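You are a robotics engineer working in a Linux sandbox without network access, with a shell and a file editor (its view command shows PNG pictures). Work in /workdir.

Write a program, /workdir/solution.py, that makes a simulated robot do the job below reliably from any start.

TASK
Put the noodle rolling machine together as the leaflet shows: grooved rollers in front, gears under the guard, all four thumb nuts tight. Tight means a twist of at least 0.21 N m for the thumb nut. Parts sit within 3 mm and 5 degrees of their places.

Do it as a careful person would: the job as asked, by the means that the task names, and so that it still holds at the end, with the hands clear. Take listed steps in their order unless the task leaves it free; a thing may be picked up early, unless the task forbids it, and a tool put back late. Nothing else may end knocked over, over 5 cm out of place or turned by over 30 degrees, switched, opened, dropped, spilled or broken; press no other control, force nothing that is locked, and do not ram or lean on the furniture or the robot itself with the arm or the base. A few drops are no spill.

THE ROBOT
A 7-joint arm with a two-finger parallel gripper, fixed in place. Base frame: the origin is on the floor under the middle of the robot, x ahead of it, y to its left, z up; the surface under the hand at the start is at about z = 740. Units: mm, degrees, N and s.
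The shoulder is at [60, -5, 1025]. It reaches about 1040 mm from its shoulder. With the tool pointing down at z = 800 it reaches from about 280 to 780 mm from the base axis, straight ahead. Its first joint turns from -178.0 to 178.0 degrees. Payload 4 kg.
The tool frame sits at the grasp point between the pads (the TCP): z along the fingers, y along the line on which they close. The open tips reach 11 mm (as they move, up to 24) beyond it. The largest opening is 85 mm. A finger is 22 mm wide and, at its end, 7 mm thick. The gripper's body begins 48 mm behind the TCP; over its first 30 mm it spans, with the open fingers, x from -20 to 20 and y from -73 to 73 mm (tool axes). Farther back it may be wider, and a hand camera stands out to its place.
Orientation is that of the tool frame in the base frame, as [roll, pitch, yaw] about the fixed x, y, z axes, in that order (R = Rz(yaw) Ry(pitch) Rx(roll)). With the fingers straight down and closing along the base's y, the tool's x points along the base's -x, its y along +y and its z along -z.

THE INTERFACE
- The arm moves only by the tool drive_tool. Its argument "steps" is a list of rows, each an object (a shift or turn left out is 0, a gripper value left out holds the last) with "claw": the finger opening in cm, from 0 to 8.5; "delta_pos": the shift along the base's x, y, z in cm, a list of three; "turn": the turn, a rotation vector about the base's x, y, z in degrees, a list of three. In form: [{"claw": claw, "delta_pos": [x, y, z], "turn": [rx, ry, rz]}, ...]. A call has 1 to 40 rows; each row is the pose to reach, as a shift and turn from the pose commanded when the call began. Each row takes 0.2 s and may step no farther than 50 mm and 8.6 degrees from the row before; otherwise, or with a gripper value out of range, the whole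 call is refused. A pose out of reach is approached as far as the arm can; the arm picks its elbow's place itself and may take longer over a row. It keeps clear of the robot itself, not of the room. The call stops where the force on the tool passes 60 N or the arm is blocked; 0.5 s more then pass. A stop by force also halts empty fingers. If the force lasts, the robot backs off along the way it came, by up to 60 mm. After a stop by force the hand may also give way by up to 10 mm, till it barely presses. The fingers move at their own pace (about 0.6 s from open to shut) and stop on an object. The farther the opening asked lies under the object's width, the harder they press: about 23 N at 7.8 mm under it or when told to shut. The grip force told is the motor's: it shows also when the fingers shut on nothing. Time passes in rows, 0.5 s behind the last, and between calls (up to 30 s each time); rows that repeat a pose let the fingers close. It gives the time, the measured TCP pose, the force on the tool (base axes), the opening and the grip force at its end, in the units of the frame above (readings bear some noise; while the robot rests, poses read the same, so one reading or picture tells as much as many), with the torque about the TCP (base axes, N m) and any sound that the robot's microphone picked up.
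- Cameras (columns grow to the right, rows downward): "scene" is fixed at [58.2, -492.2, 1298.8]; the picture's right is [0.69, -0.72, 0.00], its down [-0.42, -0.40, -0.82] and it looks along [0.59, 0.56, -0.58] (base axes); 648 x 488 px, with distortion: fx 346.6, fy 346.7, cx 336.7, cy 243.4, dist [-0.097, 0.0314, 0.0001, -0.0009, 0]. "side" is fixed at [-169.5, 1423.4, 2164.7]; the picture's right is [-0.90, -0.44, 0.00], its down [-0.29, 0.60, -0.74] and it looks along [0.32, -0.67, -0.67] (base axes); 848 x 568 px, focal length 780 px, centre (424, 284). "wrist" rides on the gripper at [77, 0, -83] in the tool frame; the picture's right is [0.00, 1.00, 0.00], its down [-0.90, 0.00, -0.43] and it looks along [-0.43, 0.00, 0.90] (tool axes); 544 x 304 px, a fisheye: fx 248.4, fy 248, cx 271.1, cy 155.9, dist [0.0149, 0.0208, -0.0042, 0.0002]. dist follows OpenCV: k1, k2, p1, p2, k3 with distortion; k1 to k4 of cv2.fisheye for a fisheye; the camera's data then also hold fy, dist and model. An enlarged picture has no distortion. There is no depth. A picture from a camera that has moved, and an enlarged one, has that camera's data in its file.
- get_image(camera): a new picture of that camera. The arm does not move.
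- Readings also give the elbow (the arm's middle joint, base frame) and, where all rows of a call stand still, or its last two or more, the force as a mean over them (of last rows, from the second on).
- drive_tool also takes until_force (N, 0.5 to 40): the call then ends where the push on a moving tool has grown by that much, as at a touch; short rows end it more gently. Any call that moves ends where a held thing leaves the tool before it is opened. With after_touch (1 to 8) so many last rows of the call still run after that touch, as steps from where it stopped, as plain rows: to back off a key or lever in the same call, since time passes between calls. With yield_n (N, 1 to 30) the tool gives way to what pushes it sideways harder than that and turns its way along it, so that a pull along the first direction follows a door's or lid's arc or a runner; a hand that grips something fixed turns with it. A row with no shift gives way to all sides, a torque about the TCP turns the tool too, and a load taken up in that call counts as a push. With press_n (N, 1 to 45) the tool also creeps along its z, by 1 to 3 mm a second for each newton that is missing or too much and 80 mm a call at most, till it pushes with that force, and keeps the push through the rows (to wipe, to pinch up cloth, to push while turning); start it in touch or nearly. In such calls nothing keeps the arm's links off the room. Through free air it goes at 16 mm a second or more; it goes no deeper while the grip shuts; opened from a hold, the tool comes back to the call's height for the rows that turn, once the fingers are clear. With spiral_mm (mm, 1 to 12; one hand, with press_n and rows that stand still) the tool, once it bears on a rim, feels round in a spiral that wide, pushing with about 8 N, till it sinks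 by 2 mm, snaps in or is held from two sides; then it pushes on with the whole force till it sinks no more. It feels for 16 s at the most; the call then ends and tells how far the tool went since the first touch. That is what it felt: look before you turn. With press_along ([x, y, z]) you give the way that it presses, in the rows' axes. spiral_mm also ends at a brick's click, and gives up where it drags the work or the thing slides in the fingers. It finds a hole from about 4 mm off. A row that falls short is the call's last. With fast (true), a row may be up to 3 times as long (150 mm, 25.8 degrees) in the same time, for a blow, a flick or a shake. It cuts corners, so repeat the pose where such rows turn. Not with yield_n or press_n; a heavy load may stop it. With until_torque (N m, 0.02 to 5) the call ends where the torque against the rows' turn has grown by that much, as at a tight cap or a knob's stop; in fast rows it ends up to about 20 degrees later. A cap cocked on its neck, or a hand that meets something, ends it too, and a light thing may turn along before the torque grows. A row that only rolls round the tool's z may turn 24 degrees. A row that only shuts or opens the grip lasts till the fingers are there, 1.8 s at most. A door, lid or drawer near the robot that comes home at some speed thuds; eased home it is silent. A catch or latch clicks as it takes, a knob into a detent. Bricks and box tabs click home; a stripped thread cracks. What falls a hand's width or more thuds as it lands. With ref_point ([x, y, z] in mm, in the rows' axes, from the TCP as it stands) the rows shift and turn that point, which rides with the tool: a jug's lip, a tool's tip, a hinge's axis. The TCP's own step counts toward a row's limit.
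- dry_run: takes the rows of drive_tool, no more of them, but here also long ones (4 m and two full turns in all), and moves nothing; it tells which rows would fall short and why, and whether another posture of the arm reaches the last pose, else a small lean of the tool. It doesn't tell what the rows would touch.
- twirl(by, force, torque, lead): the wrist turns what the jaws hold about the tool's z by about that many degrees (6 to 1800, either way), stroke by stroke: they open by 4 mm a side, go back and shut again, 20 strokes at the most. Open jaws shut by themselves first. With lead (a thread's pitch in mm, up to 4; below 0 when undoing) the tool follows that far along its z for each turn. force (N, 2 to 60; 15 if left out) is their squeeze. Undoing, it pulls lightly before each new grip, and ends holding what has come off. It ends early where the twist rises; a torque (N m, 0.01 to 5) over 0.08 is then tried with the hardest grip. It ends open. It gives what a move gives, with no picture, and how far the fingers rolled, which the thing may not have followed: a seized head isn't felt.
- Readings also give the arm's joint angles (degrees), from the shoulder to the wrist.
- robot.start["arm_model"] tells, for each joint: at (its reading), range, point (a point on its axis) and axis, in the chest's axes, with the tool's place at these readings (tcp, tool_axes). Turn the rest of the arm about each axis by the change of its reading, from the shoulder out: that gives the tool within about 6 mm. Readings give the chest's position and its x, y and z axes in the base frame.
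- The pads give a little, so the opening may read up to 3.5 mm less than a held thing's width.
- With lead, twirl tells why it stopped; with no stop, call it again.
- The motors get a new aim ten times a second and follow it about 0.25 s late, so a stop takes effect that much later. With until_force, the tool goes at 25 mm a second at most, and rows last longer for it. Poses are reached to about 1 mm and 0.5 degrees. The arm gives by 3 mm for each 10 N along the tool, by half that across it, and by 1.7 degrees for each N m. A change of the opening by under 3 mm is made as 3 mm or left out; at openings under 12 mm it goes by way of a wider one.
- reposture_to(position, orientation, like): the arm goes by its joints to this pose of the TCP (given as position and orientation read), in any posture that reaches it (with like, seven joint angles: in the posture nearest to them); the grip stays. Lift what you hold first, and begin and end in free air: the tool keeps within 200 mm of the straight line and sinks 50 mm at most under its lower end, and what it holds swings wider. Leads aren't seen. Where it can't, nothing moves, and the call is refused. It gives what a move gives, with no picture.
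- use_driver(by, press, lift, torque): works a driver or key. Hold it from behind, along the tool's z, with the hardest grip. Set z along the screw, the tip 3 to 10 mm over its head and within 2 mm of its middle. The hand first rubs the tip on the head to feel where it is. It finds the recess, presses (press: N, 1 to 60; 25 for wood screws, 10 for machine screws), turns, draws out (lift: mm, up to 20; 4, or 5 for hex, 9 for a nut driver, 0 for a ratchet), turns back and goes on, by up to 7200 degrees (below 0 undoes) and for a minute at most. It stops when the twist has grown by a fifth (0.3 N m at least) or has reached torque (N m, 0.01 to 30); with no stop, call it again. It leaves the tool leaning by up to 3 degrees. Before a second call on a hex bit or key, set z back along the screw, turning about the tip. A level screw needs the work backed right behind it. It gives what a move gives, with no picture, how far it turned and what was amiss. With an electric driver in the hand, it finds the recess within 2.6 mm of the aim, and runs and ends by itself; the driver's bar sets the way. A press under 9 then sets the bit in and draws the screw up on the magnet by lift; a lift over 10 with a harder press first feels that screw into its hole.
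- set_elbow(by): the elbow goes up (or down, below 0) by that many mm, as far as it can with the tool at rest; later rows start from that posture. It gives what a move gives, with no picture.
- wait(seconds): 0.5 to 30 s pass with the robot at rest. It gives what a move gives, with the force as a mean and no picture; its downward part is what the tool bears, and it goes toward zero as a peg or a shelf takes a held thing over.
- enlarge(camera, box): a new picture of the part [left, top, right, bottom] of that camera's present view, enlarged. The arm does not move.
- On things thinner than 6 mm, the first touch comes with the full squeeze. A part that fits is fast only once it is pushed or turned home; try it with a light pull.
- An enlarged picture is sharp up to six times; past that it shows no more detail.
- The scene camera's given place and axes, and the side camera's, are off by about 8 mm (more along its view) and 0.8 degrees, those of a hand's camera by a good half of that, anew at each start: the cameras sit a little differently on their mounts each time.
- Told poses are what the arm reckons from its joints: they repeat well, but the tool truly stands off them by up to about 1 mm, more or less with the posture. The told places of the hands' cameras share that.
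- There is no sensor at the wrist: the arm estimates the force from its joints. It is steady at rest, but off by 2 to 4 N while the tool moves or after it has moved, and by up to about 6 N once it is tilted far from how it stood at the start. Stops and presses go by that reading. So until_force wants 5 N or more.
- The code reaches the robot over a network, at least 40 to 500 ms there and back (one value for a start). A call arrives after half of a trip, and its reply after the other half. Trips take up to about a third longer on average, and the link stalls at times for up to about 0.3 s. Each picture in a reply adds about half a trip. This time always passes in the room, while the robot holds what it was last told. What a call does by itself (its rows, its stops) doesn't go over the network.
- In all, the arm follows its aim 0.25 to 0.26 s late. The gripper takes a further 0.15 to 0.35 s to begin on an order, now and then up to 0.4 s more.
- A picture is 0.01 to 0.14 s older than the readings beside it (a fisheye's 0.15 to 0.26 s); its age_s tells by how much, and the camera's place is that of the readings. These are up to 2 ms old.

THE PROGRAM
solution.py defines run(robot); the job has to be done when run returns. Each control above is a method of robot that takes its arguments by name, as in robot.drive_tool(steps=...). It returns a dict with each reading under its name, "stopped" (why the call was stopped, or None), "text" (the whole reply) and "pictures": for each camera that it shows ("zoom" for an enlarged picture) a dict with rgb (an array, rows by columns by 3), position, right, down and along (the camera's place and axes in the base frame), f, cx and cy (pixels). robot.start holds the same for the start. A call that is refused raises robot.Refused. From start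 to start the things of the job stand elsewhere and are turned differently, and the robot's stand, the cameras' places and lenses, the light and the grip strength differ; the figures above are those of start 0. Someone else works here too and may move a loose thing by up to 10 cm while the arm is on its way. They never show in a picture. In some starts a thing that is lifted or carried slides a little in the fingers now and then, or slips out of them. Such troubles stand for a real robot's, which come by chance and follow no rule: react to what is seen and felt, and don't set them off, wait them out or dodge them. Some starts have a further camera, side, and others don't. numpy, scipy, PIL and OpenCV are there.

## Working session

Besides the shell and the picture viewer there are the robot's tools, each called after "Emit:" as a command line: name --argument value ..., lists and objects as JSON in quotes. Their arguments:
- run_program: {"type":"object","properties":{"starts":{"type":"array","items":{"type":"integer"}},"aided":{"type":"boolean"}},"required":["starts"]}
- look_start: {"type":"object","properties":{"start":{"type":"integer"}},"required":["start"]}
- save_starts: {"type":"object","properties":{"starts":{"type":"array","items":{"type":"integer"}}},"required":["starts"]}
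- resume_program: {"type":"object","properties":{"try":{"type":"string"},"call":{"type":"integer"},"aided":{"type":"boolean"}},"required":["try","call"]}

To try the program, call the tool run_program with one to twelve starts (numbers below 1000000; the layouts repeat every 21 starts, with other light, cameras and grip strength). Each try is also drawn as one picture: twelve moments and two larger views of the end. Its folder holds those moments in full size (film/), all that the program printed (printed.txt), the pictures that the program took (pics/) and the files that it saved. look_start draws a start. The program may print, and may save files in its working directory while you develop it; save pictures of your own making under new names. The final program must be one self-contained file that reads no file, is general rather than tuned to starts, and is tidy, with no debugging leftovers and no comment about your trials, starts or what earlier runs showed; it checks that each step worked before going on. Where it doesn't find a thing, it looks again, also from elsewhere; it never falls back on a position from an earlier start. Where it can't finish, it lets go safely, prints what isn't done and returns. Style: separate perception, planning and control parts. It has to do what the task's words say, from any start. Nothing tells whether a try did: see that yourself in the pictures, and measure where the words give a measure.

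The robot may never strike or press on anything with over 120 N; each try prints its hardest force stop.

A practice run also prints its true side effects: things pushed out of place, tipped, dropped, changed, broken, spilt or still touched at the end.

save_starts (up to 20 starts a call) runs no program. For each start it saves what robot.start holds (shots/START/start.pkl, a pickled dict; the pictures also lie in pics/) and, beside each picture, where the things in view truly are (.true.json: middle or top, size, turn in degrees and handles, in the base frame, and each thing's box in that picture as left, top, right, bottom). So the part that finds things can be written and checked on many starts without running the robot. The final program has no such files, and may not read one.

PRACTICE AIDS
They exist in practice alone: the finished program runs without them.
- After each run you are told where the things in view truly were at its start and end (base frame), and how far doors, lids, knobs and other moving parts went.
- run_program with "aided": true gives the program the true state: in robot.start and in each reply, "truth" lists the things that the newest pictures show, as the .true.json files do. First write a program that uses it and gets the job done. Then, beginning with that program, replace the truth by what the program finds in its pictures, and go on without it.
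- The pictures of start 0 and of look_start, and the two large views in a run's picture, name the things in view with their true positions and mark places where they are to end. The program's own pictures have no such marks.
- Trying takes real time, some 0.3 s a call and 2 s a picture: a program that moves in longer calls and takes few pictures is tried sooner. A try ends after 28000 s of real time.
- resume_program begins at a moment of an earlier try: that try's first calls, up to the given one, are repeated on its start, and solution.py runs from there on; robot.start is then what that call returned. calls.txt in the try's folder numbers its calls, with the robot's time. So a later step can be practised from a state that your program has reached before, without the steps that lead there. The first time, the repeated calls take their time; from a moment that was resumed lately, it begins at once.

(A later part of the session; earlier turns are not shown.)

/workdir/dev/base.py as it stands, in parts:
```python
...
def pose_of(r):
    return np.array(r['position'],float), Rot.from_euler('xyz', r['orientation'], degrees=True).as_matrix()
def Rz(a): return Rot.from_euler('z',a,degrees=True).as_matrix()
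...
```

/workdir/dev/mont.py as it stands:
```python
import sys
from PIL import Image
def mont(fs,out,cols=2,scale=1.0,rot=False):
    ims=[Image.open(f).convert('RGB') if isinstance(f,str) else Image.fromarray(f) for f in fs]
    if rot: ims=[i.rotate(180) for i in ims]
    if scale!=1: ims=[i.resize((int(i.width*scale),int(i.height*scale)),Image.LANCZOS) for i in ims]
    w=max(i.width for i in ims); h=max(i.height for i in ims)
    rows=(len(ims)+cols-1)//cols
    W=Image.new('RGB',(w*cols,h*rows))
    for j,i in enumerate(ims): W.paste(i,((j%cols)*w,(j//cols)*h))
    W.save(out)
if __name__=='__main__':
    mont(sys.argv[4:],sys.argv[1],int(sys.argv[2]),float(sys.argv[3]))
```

View /workdir/pics/a.png

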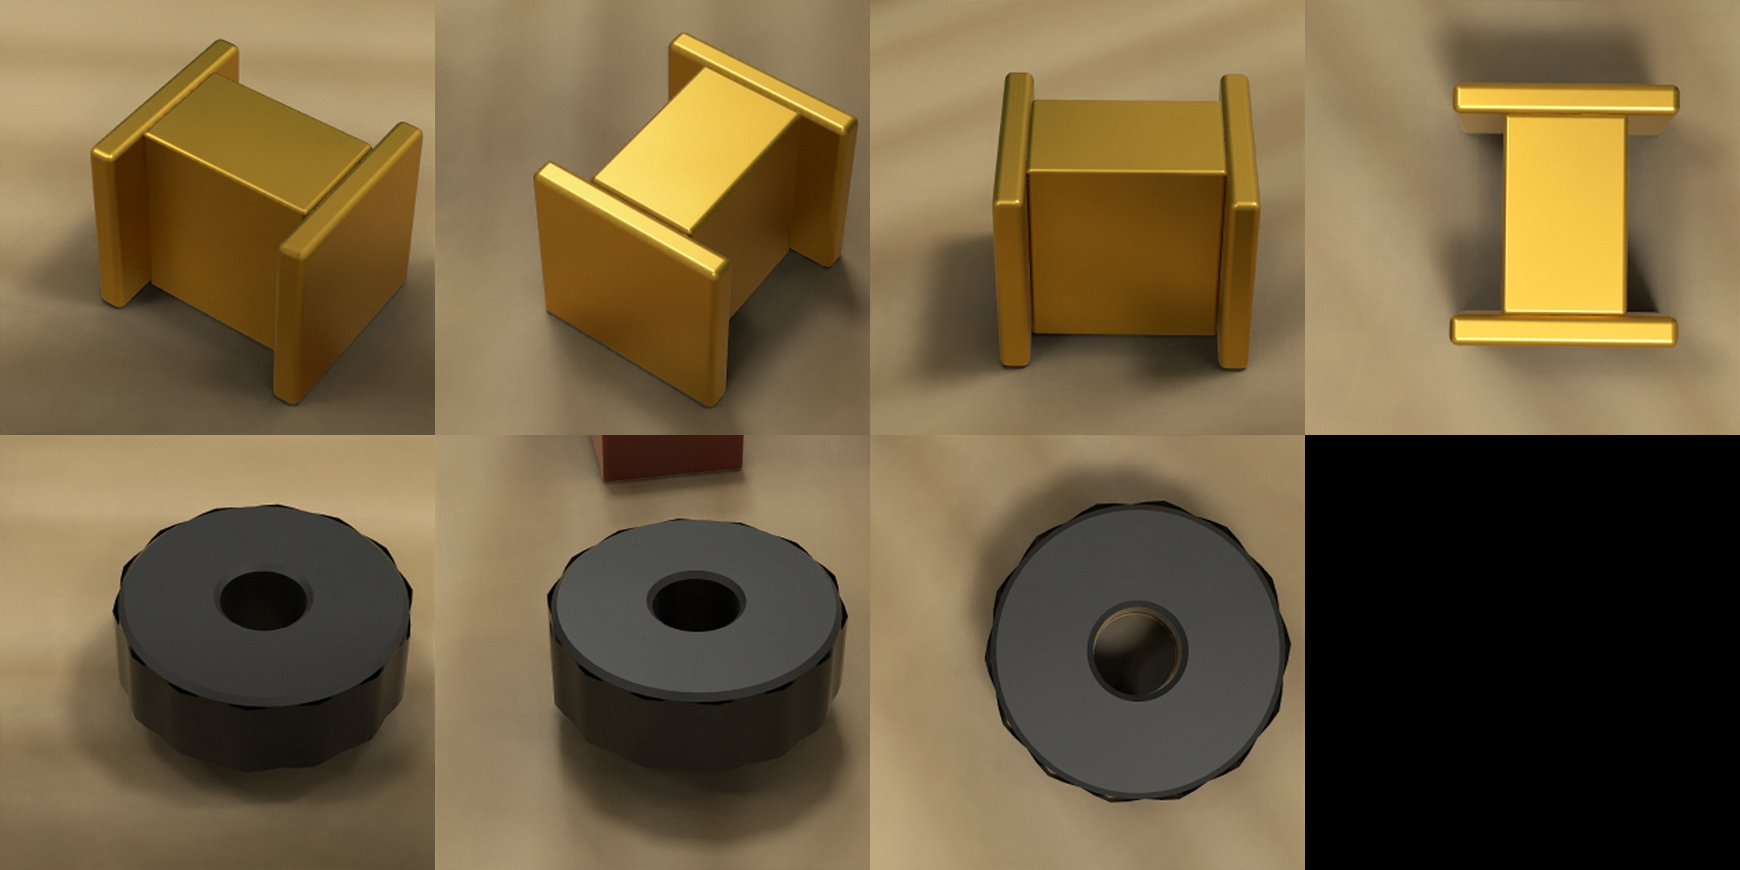

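View /workdir/pics/b.png

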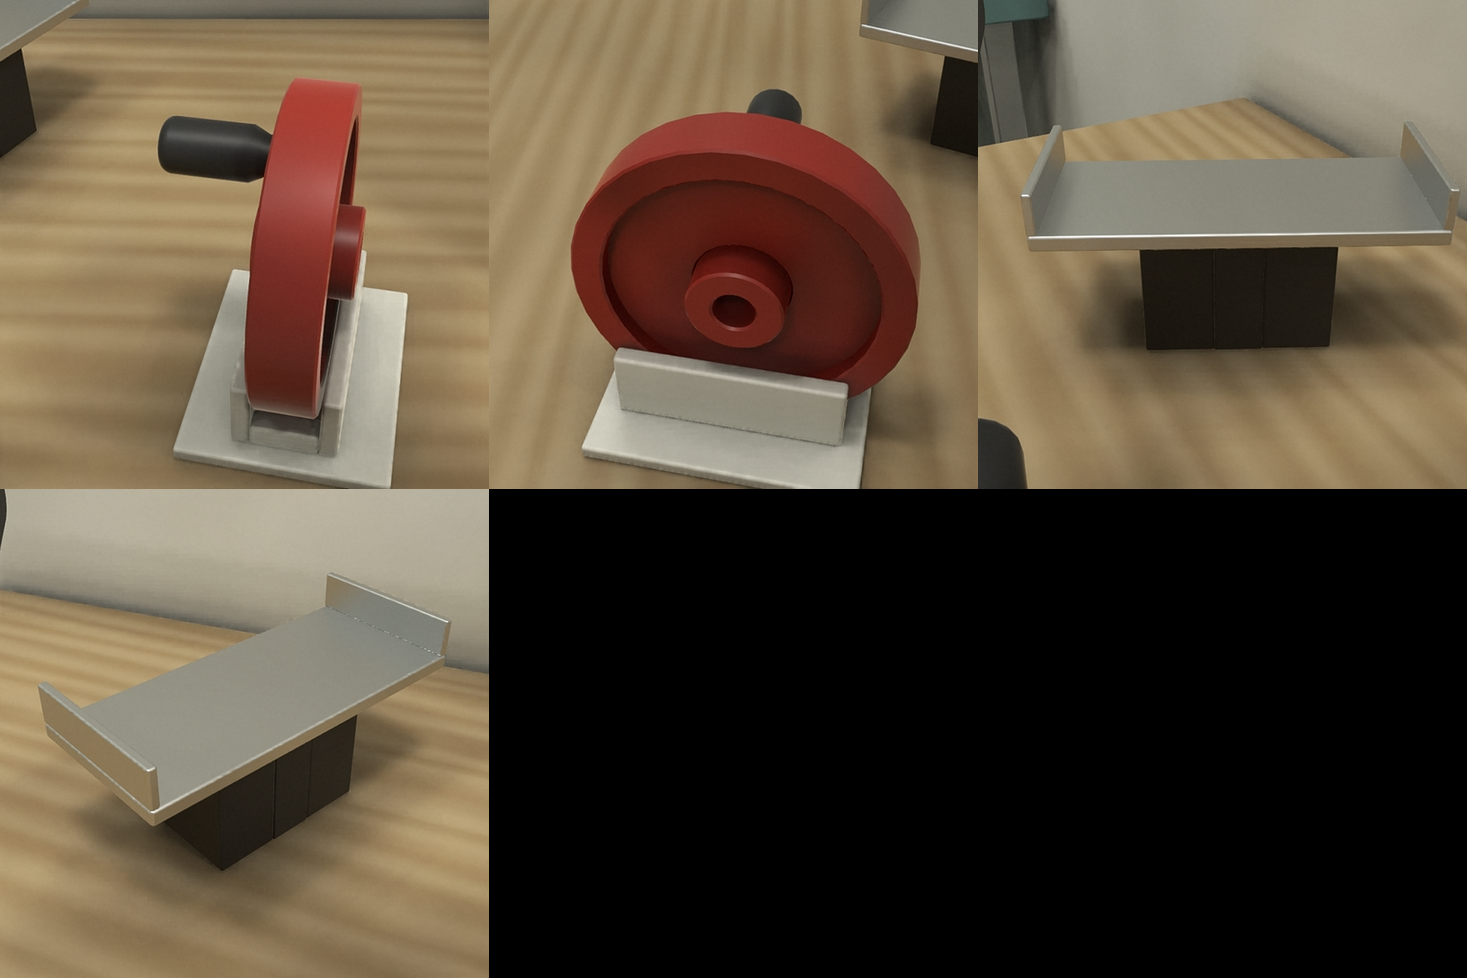

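View /workdir/pics/c.png

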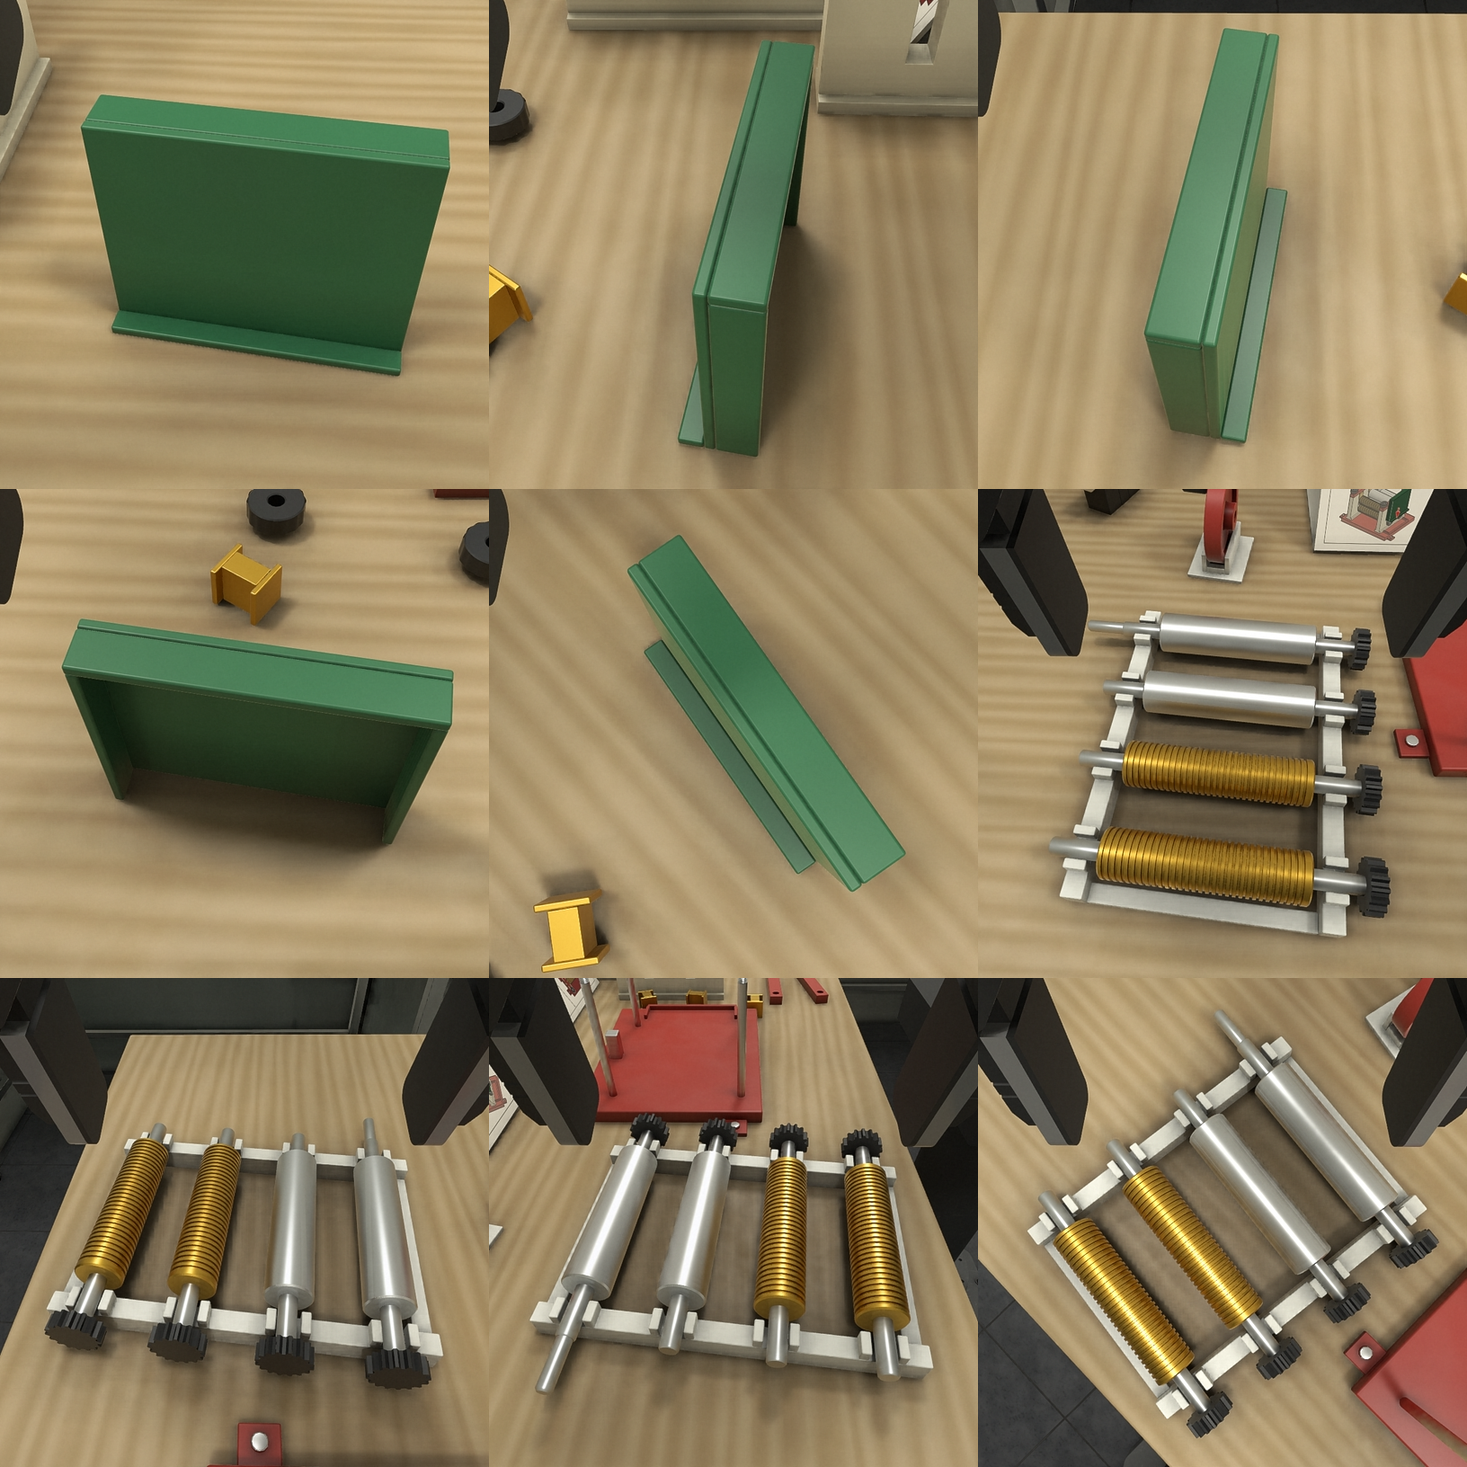

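View /workdir/pics/d.png

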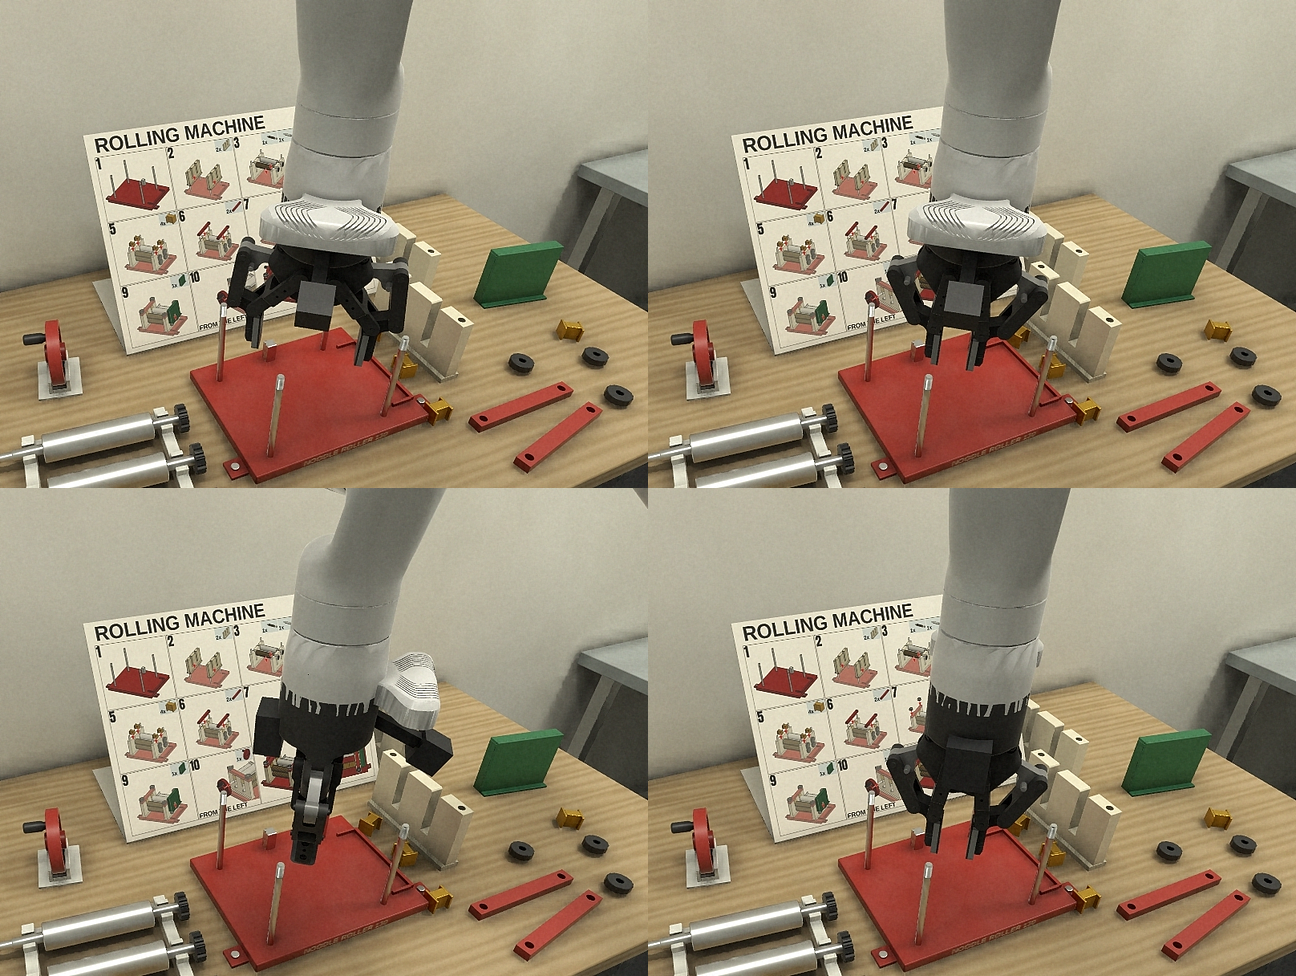

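```bash
cd /workdir/dev && cat > rect.py <<'EOF'
import numpy as np, cv2
def proj(pic,P):
    R=np.array([pic['right'],pic['down'],pic['along']]); q=(P-pic['position'])@R.T
    return q[...,:2]/q[...,2:]*pic['f']+[pic['cx'],pic['cy']]
def rect(pic,o,u,v,ur,vr,s=4,grid=10,dim=False):
    o,u,v=map(lambda a:np.array(a,float),(o,u,v))
    U,V=np.meshgrid(np.arange(ur[0],ur[1],1/s),np.arange(vr[1],vr[0],-1/s))
    m=proj(pic,o+U[...,None]*u+V[...,None]*v).astype(np.float32)
    im=cv2.remap(pic['rgb'],m[...,0],m[...,1],cv2.INTER_CUBIC)
    ov=im.copy()
    for a in np.arange(np.ceil(ur[0]/grid)*grid,ur[1],grid):
        x=int(round((a-ur[0])*s)); cv2.line(ov,(x,0),(x,im.shape[0]),(0,255,255),1)
    for a in np.arange(np.ceil(vr[0]/grid)*grid,vr[1],grid):
        y=int(round((vr[1]-a)*s)); cv2.line(ov,(0,y),(im.shape[1],y),(0,255,255),1)
    im=cv2.addWeighted(im,0.75,ov,0.25,0)
    for a in np.arange(np.ceil(ur[0]/grid/2)*grid*2,ur[1],grid*2):
        cv2.putText(im,'%d'%a,(int((a-ur[0])*s)-8,10),0,0.35,(255,255,255),1)
    for a in np.arange(np.ceil(vr[0]/grid/2)*grid*2,vr[1],grid*2):
        cv2.putText(im,'%d'%a,(0,int((vr[1]-a)*s)+4),0,0.35,(255,255,255),1)
    return im
EOF
python3 - <<'EOF'
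import pickle,numpy as np
from rect import *
from mont import mont
L=pickle.load(open('log12.pkl','rb'))
mont([rect(L[9]['pic'],[545,160,752],[0,-1,0],[1,0,0],(-150,150),(-130,120),3.2),rect(L[0]['pic'],[545,160,752],[0,-1,0],[1,0,0],(-150,150),(-130,120),3.2)],'../pics/a.png',2)
mont([L[i]['pic']['rgb'][::-1,::-1].copy() for i in (2,8,10,12,13,17)],'../pics/b.png',3)
EOF
```

```text
(no output)
```

View /workdir/pics/a.png

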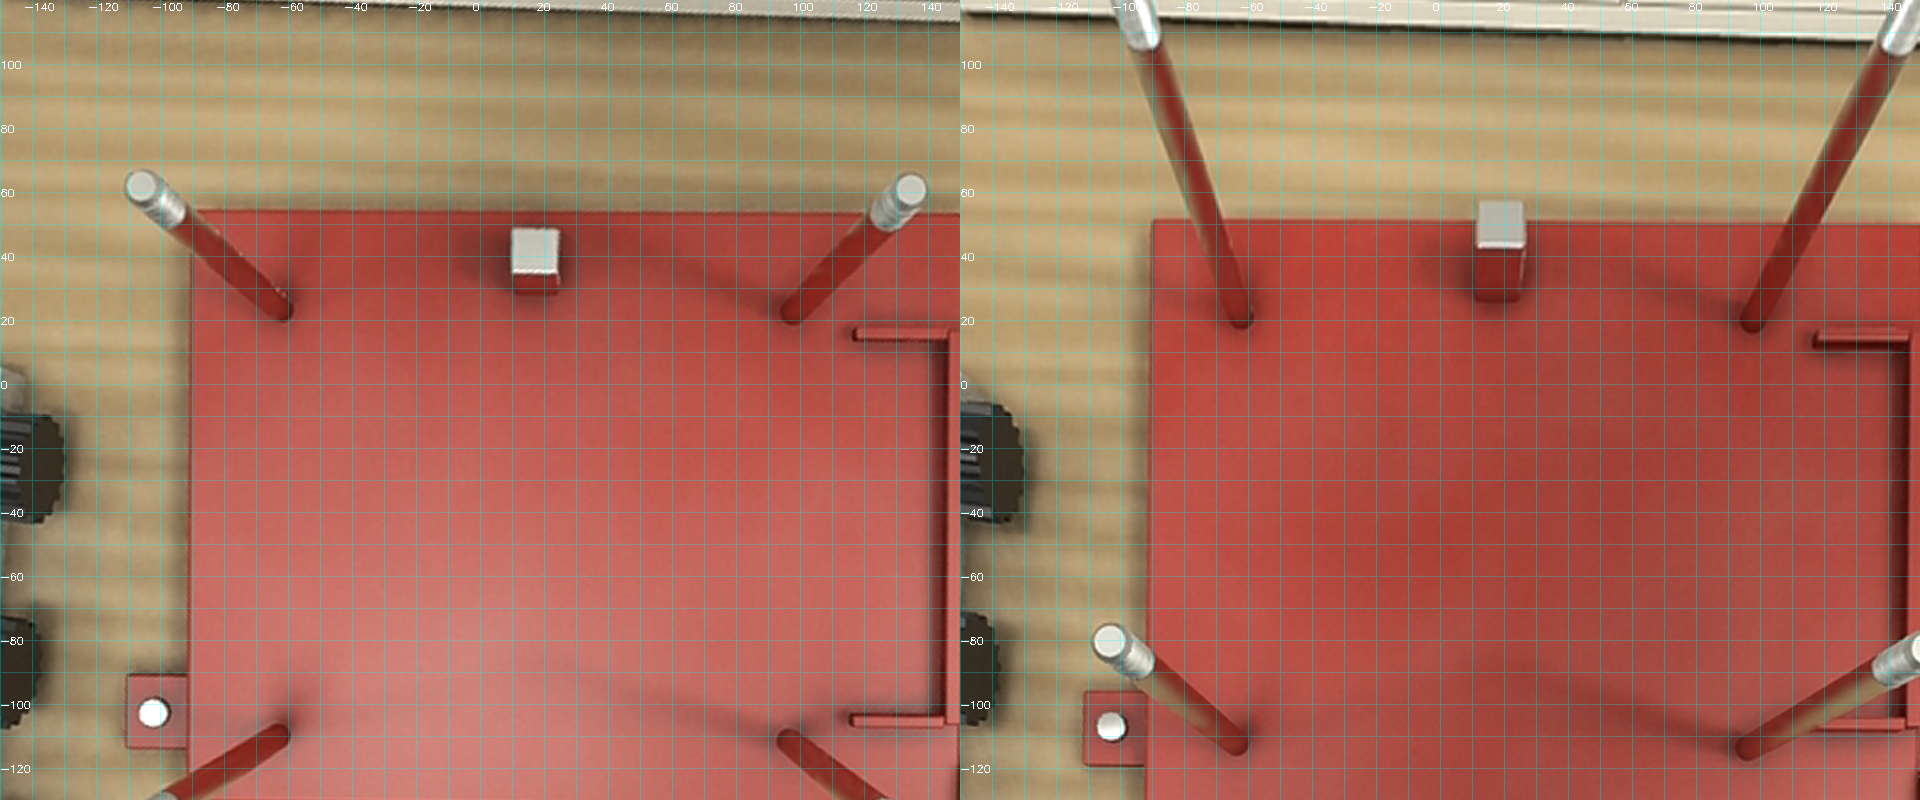

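View /workdir/pics/b.png

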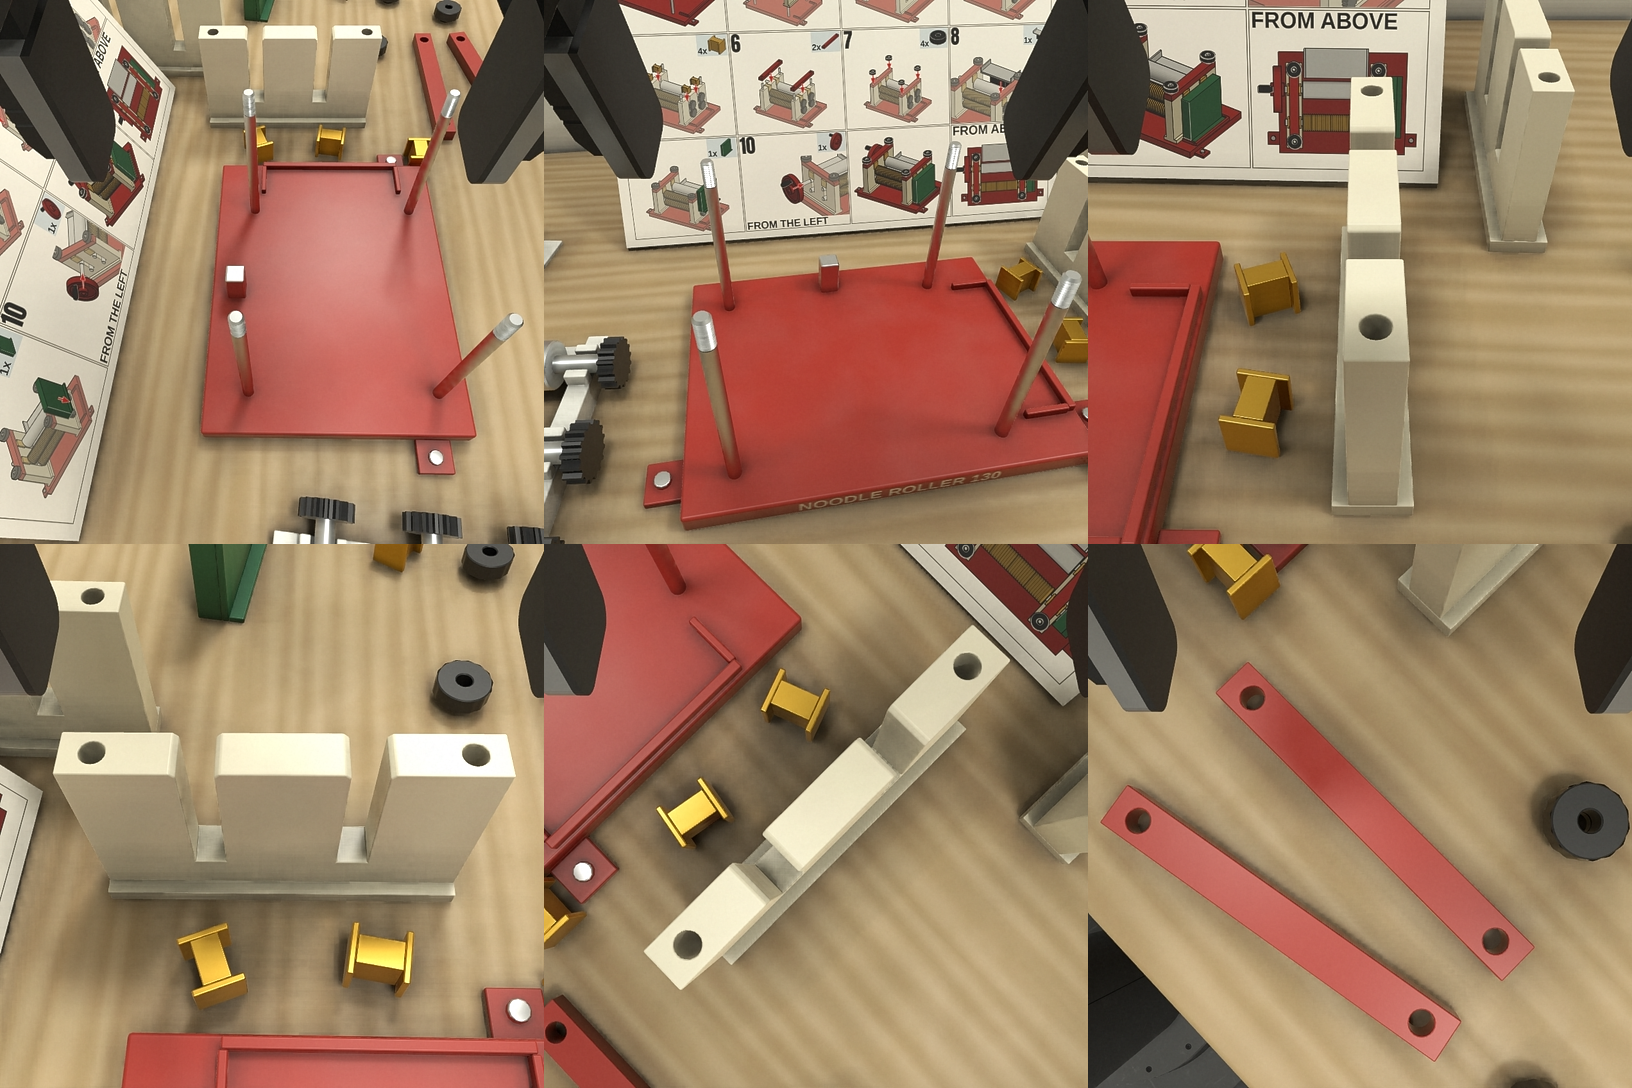

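```bash
mkdir -p /workdir/src && cd /workdir/src && cat > a_geometry.py <<'EOF'
"""Assembles the noodle rolling machine as its leaflet shows.

The file has five parts: geometry, the shapes of the things, perception, planning and control.
Lengths are in mm, angles in degrees, poses are 4 x 4 matrices in the robot's base frame.
"""
import itertools

import cv2
import numpy as np
from scipy.spatial.transform import Rotation

# ======================================================================================
# Geometry
# ======================================================================================

X, Y, Z = np.eye(3)


def unit(v):
    v = np.asarray(v, float)
    return v / np.maximum(np.linalg.norm(v, axis=-1, keepdims=True), 1e-12)


def shift(x=0.0, y=0.0, z=0.0):
    pose = np.eye(4)
    pose[:3, 3] = x, y, z
    return pose


def turn(axis, degrees):
    pose = np.eye(4)
    pose[:3, :3] = Rotation.from_rotvec(np.asarray(axis, float) * degrees, degrees=True).as_matrix()
    return pose


def frame(origin, x, y, z):
    pose = shift(*origin)
    pose[:3, :3] = np.column_stack([x, y, z])
    return pose


def inverse(pose):
    return frame(-pose[:3, :3].T @ pose[:3, 3], *pose[:3, :3])


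def apply(pose, points):
    return np.asarray(points, float) @ pose[:3, :3].T + pose[:3, 3]


def place_of(pose):
    return pose[:3, 3].copy()


def moved(pose, by):
    return shift(*by) @ pose


def twist(six):
    """The pose for a shift (mm) and a rotation vector (degrees)."""
    return shift(*six[:3]) @ turn(six[3:], 1.0)


def untwist(pose):
    return np.r_[pose[:3, 3], Rotation.from_matrix(pose[:3, :3]).as_rotvec(degrees=True)]


def gap(a, b):
    """Distance and angle between two poses."""
    six = untwist(inverse(a) @ b)
    return np.linalg.norm(six[:3]), np.linalg.norm(six[3:])


def bearing(v):
    return np.degrees(np.arctan2(v[1], v[0]))


def heading(degrees):
    return turn(Z, degrees)[:3, 0]


def wrap(degrees):
    return (degrees + 180.0) % 360.0 - 180.0


def angle_between(a, b):
    return np.degrees(np.arccos(np.clip(unit(a) @ unit(b), -1.0, 1.0)))


def spaced(low, high, step):
    """Middles of equal pieces of a range, each about a step long."""
    count = max(1, int((high - low) / step + 0.63))
    return low + (np.arange(count) + 0.5) * (high - low) / count


def edge_rows(points, tangent, first, second, rounding, side=0.0):
    """Edge samples: core point, tangent, both face normals, rounding, and side for a rod's flank."""
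    columns = [np.broadcast_to(c, points.shape) for c in (points, tangent, first, second)]
    return np.hstack(columns + [np.tile([rounding, side], (len(points), 1))])


class Box:
    """A block between the given ranges, with rounded edges."""

    def __init__(self, x, y, z, rounding=0.0, colour=None, drawn=True):
        limits = np.sort(np.array([x, y, z], float), axis=1)
        self.middle, self.half = limits.mean(1), (limits[:, 1] - limits[:, 0]) / 2
        self.rounding, self.colour, self.drawn = rounding, colour, drawn
        normals = np.vstack([np.eye(3), -np.eye(3)])
        self.planes = np.column_stack([normals, normals @ self.middle + np.tile(self.half, 2)])

    def edges(self, step):
        rows, axes, core = [], np.eye(3), self.half - self.rounding
        for k, s, t in itertools.product(range(3), (-1, 1), (-1, 1)):
            i, j = (k + 1) % 3, (k + 2) % 3
            run = spaced(-core[k], core[k], step)[:, None] * axes[k]
            points = self.middle + run + s * core[i] * axes[i] + t * core[j] * axes[j]
            rows.append(edge_rows(points, axes[k], s * axes[i], t * axes[j], self.rounding))
        return np.vstack(rows)

    def skin(self, step):
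        rows = []
        for k, s in itertools.product(range(3), (-1, 1)):
            runs = [[s * h] if i == k else spaced(-h, h, step) for i, h in enumerate(self.half)]
            points = self.middle + np.array(list(itertools.product(*runs)))
            rows.append(np.hstack([points, np.tile(s * np.eye(3)[k], (len(points), 1))]))
        return np.vstack(rows)


class Rod:
    """A cylinder along axis 0, 1 or 2 through a point, over a range of that axis."""

    def __init__(self, axis, through, span, radius, rounding=0.0, colour=None, drawn=True):
        self.axis, self.u, self.v = np.roll(np.eye(3), -axis, axis=0)
        self.foot = np.asarray(through, float) * (1 - self.axis)
        self.span, self.radius, self.rounding = sorted(span), radius, rounding
        self.colour, self.drawn = colour, drawn
        normals = np.vstack([self.spokes(12), self.axis, -self.axis])
        reach = np.r_[np.full(12, 0.97 * radius), self.span[1], -self.span[0]]
        self.planes = np.column_stack([normals, normals @ self.foot + reach])

    def spokes(self, count):
        angles = np.arange(count)[:, None] * 2 * np.pi / count
        return np.cos(angles) * self.u + np.sin(angles) * self.v

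    def rim(self, level, radius, facing, outward, step):
        spokes = self.spokes(max(12, int(2 * np.pi * self.radius / step / 4 + 0.37) * 4))
        points = self.foot + level * self.axis + radius * spokes
        return edge_rows(points, np.cross(self.axis, spokes), facing * self.axis, outward * spokes, self.rounding)

    def edges(self, step):
        r, (low, high) = self.rounding, self.span
        core = self.foot + spaced(low + r, high - r, step)[:, None] * self.axis
        flanks = [edge_rows(core, self.axis, 0, 0, self.radius, side) for side in (-1, 1)]
        return np.vstack(flanks + [self.rim(low + r, self.radius - r, -1, 1, step),
                                   self.rim(high - r, self.radius - r, 1, 1, step)])

    def skin(self, step):
        spokes = self.spokes(max(8, int(2 * np.pi * self.radius / step)))
        rows = [np.hstack([self.foot + level * self.axis + self.radius * spokes, spokes])
                for level in spaced(*self.span, step)]
        for (level, facing), radius in itertools.product(zip(self.span, (-1, 1)), spaced(0, self.radius, step)):
            spokes = self.spokes(max(3, int(2 * np.pi * radius / step)))
            points = self.foot + level * self.axis + radius * spokes
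            rows.append(np.hstack([points, np.tile(facing * self.axis, (len(points), 1))]))
        return np.vstack(rows)


def bore(axis, mouth, facing, radius, step=1.5):
    """Edge samples of the mouth of a round hole."""
    return Rod(axis, mouth, (0, 1), radius).rim(mouth[axis], radius, facing, -1, step)


class Shape:
    """A rigid thing made of boxes and rods, with samples of its edges and of its skin."""

    def __init__(self, solids, marks=(), step=3.0, colour=None):
        self.solids = solids
        self.planes = np.stack([s.planes[np.arange(14) % len(s.planes)] for s in solids])
        edges, skin, self.colours = list(marks), [], []
        for index, solid in enumerate(solids):
            others = np.arange(len(solids)) != index
            rows = solid.skin(2 * step)
            rows = rows[self.distance(rows[:, :3], others) > 0.05]
            skin.append(rows)
            self.colours += [solid.colour or colour] * len(rows)
            if solid.drawn:
                rows = solid.edges(step)
                corner = rows[:, :3] + rows[:, 12:13] * (rows[:, 6:9] + rows[:, 9:12])
                edges.append(rows[(self.distance(corner, others) > 0.3) | (rows[:, 13] != 0)])
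        self.edges = np.vstack(edges) if edges else np.zeros((0, 14))
        self.skin, self.colours = np.vstack(skin), np.array(self.colours)
        self.low, self.high = self.skin[:, :3].min(0), self.skin[:, :3].max(0)
        self.middle, self.radius = (self.low + self.high) / 2, np.linalg.norm(self.high - self.low) / 2

    def distance(self, points, which=slice(None)):
        """How far points lie outside the shape (at least); negative inside."""
        planes = self.planes[which]
        return (planes[..., :3] @ points.T - planes[..., 3:]).max(1).min(0, initial=np.inf)

    def hides(self, eye, points, margin):
        """Which points the shape, grown by a margin, hides from the eye."""
        normals, reach = self.planes[..., :3], self.planes[..., 3:] + margin
        inside = reach - normals @ points.T
        rate = normals @ (eye - points).T
        cut = inside / np.where(np.abs(rate) < 1e-9, 1e-9, rate)
        enter = np.where(rate <= -1e-9, cut, 0.0).max(1, initial=0.0)
        leave = np.where(rate > -1e-9, cut, 1.0).min(1, initial=1.0)
        return (enter < leave).any(0)

    def outline(self, eye):
        """Edge points that the eye sees, their tangents, which are silhouettes, and their rows."""
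        core, tangent, first, second = (self.edges[:, k:k + 3] for k in (0, 3, 6, 9))
        rounding, side = self.edges[:, 12], self.edges[:, 13]
        sight = eye - core
        sees_first, sees_second = (sight * first).sum(1) > rounding, (sight * second).sum(1) > rounding
        across, outward = unit(np.cross(tangent, sight)), unit(first + second)
        across *= np.where(side != 0, side, np.sign((across * outward).sum(1)))[:, None]
        crease = sees_first & sees_second
        points = core + rounding[:, None] * np.where(crease[:, None], outward, across)
        rows = np.flatnonzero(sees_first | sees_second | (side != 0))
        rows = rows[~self.hides(eye, points[rows] + 0.3 * unit(sight[rows]), -0.1)]
        return points[rows], tangent[rows], ~crease[rows], rows
EOF
cat > ../dev/ba.py <<'EOF'
"""dev: bundle adjustment of dimensions"""
import sys,pickle; sys.path.insert(0,'/workdir/src')
from a_geometry import *
from mont import mont
class V:
    def __init__(s,l):
        p=l['pic']; s.rgb=p['rgb']; s.f=p['f']; s.c=np.array([p['cx'],p['cy']])
        s.told=frame(p['position'],p['right'],p['down'],p['along']); s.told[:3,:3]=Rotation.from_matrix(s.told[:3,:3]).as_matrix()
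        st=l['state']; s.tool=shift(*st['position']); s.tool[:3,:3]=Rotation.from_euler('xyz',st['orientation'],degrees=True).as_matrix()
        s.pose=s.told; s.img=cv2.GaussianBlur(np.sqrt(s.rgb.astype(np.float32)/255)*255,(0,0),0.8); s.q=st['joint angles']
    def proj(s,P,pose=None):
        q=apply(inverse(s.pose if pose is None else pose),P); return q[:,:2]/q[:,2:]*s.f+s.c
def search(v,u,n,R):
    t=np.stack([-n[:,1],n[:,0]],1); k=np.arange(-R-1,R+1.01,0.5)
    prof=0
    for o in (-1.5,0,1.5):
        m=(u[:,None]+k[None,:,None]*n[:,None]+o*t[:,None]).astype(np.float32)
        prof=prof+cv2.remap(v.img,m[...,0],m[...,1],cv2.INTER_CUBIC,borderMode=cv2.BORDER_REPLICATE)/3
    g=np.linalg.norm(prof[:,2:]-prof[:,:-2],axis=2); k=k[1:-1]
    a,b,c=g[:,:-2],g[:,1:-1],g[:,2:]; k=k[1:-1]
    pk=(b>=a)&(b>c)&(b>3)
    off=k+0.25*(a-c)/np.minimum(a-2*b+c,-1e-6)
    sc=np.where(pk,np.sqrt(b)*np.exp(-0.5*(k/(R/1.5))**2),0); j=sc.argmax(1); i=np.arange(len(u))
    return off[i,j],np.where(pk[i,j],b[i,j],0)
def draw(v,items,scale=1.5):
    im=cv2.resize(v.rgb,None,fx=scale,fy=scale,interpolation=cv2.INTER_CUBIC)
    for sh,T in items:
        P,_,sil,_=sh.outline(apply(inverse(T),v.pose[:3,3]))
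        for u,s in zip((v.proj(apply(T,P))+0.5)*scale-0.5,sil):
            if abs(u).max()<5000: cv2.circle(im,(int(u[0]*16),int(u[1]*16)),14,(0,255,255) if s else (0,0,255),-1,cv2.LINE_AA,4)
    return im[::-1,::-1].copy()
def adjust(make,dims,T,views,free=(),cam=np.zeros(6),camsig=0,viewsig=(0.5,0.15),Tsig=(20,20,20,10,10,10),ranges=(12,8,6,4,3,2,2,2),usetool=False,verbose=True,vd=None,crease=0.4):
    dims=dict(dims); free=list(free); nv=len(views); vd=np.zeros((nv,6)) if vd is None else vd.copy(); cam=cam.copy(); T0=T; tw=np.zeros(6)
    Cn=frame([77,0,-83],Y,unit([-0.903,0,-0.43]),unit([-0.43,0,0.903]))
    def vp(v,cam,d): return (v.tool@Cn if usetool else v.told)@twist(cam)@twist(d)
    for R in ranges:
        sh=make(dims); alt=[make({**dims,k:dims[k]+0.01}) for k in free]
        n=12+len(free)+6*nv; H=np.zeros((n,n)); g=np.zeros(n); res=[]
        for i,v in enumerate(views):
            v.pose=vp(v,cam,vd[i]); T=T0@twist(tw); eye=apply(inverse(T),v.pose[:3,3])
            P,E,sil,rows=sh.outline(eye); u=v.proj(apply(T,P)); e=unit(v.proj(apply(T,P+0.1*E))-u); nn=np.stack([-e[:,1],e[:,0]],1)
            ok=(u>3).all(1)&(u<np.array(v.rgb.shape[1::-1])-4).all(1)
            if not ok.any(): continue
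            P,u,nn,sil,rows=P[ok],u[ok],nn[ok],sil[ok],rows[ok]
            r,st=search(v,u,nn,R); w=np.minimum(st/15,1)*np.where(sil,1,crease)/(1+(r/(R/4))**2)/0.5**2
            J=np.zeros((len(u),n)); d=lambda u2,h:((u2-u)*nn).sum(1)/h
            for k in range(6):
                h=np.eye(6)[k]*0.01
                J[:,k]=d(v.proj(apply(T0@twist(tw+h),P)),0.01)
                J[:,6+k]=J[:,12+len(free)+6*i+k]=d(v.proj(apply(T,P),v.pose@twist(h)),0.01)
            for k,a in enumerate(alt):
                if len(a.edges)!=len(sh.edges): print('count flip',free[k]); continue
                P2,_,_,rows2=a.outline(eye); full=np.full((len(sh.edges),3),np.nan); full[rows2]=P2; P2=np.where(np.isnan(full[rows]),P,full[rows])
                J[:,12+k]=np.clip(d(v.proj(apply(T,P2)),0.01),-50,50)
            H+=J.T@(J*w[:,None]); g+=J.T@(w*r); res.append((np.median(abs(r[st>0])),(st>0).mean()))
        sig=np.r_[Tsig,np.array([5,5,5,.5,.5,.5])*camsig+1e-6,np.full(len(free),3.),np.tile(np.repeat(viewsig,3),nv)+1e-6]+1e-6
        x=np.r_[tw,cam if camsig else np.zeros(6),np.zeros(len(free)),vd.ravel()]
        s=np.linalg.solve(H+np.diag(sig**-2),g-x*sig**-2)
        tw+=s[:6]; cam+=s[6:12]; vd+=s[12+len(free):].reshape(-1,6)
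        for k,f in enumerate(free): dims[f]+=s[12+k]
    T=T0@twist(tw)
    for i,v in enumerate(views): v.pose=vp(v,cam,vd[i])
    if verbose:
        np.set_printoptions(precision=2,suppress=True,linewidth=150)
        print('pose',untwist(T),'cam',cam,'res',np.array(res).T); print({k:round(float(dims[k]),2) for k in free})
    return dims,T,cam,vd
EOF
cd ../dev && cat > fit_base.py <<'EOF'
from ba import *
L=pickle.load(open('log12.pkl','rb'))
def make(d):
    S=[Box((d['x0'],d['x1']),(d['y0'],d['y1']),(-d['t'],0),1.5),Box((d['px']-d['pw'],d['px']+d['pw']),(d['py']-d['pw'],d['py']+d['pw']),(0,d['ph']),1.0),
       Box((-d['rx'],d['rx']),(d['ry0'],d['ry1']),(0,d['rh']),1.0)]
    for s in (-1,1):
        S.append(Box((s*d['rxi'],s*d['rx']),(d['ry1'],d['ry2']),(0,d['rh']),1.0))
        for t in (-1,1): S.append(Rod(2,(s*d['sx'],t*d['sy'],0),(0,d['sh']),d['sr'],1.0))
    M=[]
    for y,a,b in ((d['e1'],d['y1'],d['ear1']),(d['e0'],d['y0'],d['ear0'])):
        S.append(Box((d['ex']-d['ew'],d['ex']+d['ew']),(a,b),(-d['t'],d['eh']),0.5)); S.append(Rod(2,(d['ex'],y,0),(d['eh'],d['bh']),d['br'],0.5))
    return Shape(S,M,step=3.0)
d=dict(x0=-96.,x1=96.,y0=-137.,y1=109.,t=12.,px=78.,py=0.,pw=7.,ph=22.,rx=61.,rxi=58.,ry0=-132.5,ry1=-129.,ry2=-99.,rh=6.,sx=66.,sy=79.,sh=121.,sr=4.,e1=121.,e0=-149.,ear1=130.,ear0=-158.,ex=-62.,ew=12.,eh=-8.,bh=-6.,br=5.)
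T=shift(500,143,752)@turn(Z,-0.3)
vs=[V(l) for l in L[:10]]
d,T,cam,vd=adjust(make,d,T,vs,(),camsig=1,ranges=(20,15,12,8,6))
d,T,cam,vd=adjust(make,d,T,vs,d.keys(),cam=cam,camsig=1,ranges=(10,8,6,4,3,2,2))
print(vd)
pickle.dump((d,T,cam),open('base_fit.pkl','wb'))
mont([draw(vs[i],[(make(d),T)]) for i in (2,6,8,9)],'../pics/a.png',2)
EOF
time python3 fit_base.py
```

```text
pose [500.61 146.3  748.3    0.61  -0.55  -0.94] cam [-2.07 -3.07  2.66 -0.44  0.7   0.62] res [[1.06 1.31 1.39 0.88 1.08 1.99 2.06 0.68 0.79 0.45]
 [0.99 0.92 0.9  0.75 0.77 0.81 0.71 1.   0.98 1.  ]]
{}
count flip y0
count flip y0
count flip y0
count flip y0
count flip y0
count flip y0
count flip y0
count flip y0
count flip y0
count flip y0
pose [499.86 145.98 749.32   0.36   0.18  -0.5 ] cam [-2.35 -1.24  7.86 -0.2   0.89  0.36] res [[0.4  0.65 0.8  0.46 0.57 0.71 0.94 0.37 0.46 0.4 ]
 [0.94 0.8  0.74 0.69 0.6  0.67 0.6  0.92 0.92 0.98]]
{'x0': -90.72, 'x1': 99.15, 'y0': -126.87, 'y1': 107.95, 't': 9.68, 'px': 76.3, 'py': 0.07, 'pw': 6.65, 'ph': 22.27, 'rx': 59.07, 'rxi': 59.11, 'ry0': -128.08, 'ry1': -127.91, 'ry2': -97.8, 'rh': 2.29, 'sx': 64.59, 'sy': 77.67, 'sh': 121.54, 'sr': 3.71, 'e1': 117.76, 'e0': -143.23, 'ear1': 127.91, 'ear0': -152.01, 'ex': -59.38, 'ew': 11.24, 'eh': -5.33, 'bh': -1.6, 'br': 4.16}
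[[-0.03  1.24  0.76  0.17 -0.18 -0.14]
 [-3.19 -0.33  1.59  0.06  0.31 -0.59]
 [ 1.73 -1.25 -4.26 -0.52 -0.29  0.27]
 [ 0.15  0.86 -1.25  0.12  0.21  0.06]
 [ 0.14  2.    1.55 -0.1  -0.2  -0.6 ]
 [-0.31 -1.28 -1.77  0.02  0.27  0.59]
 [ 0.55  0.94  1.9  -0.17  0.35  0.52]
 [-0.13 -2.56  0.16 -0.02  0.14  0.08]
 [ 0.53  0.25  2.53  0.24 -0.35  0.01]
 [ 0.54  0.11 -1.14  0.19 -0.18 -0.17]]
real	0m7.412s
user	0m10.692s
sys	0m0.334s
```

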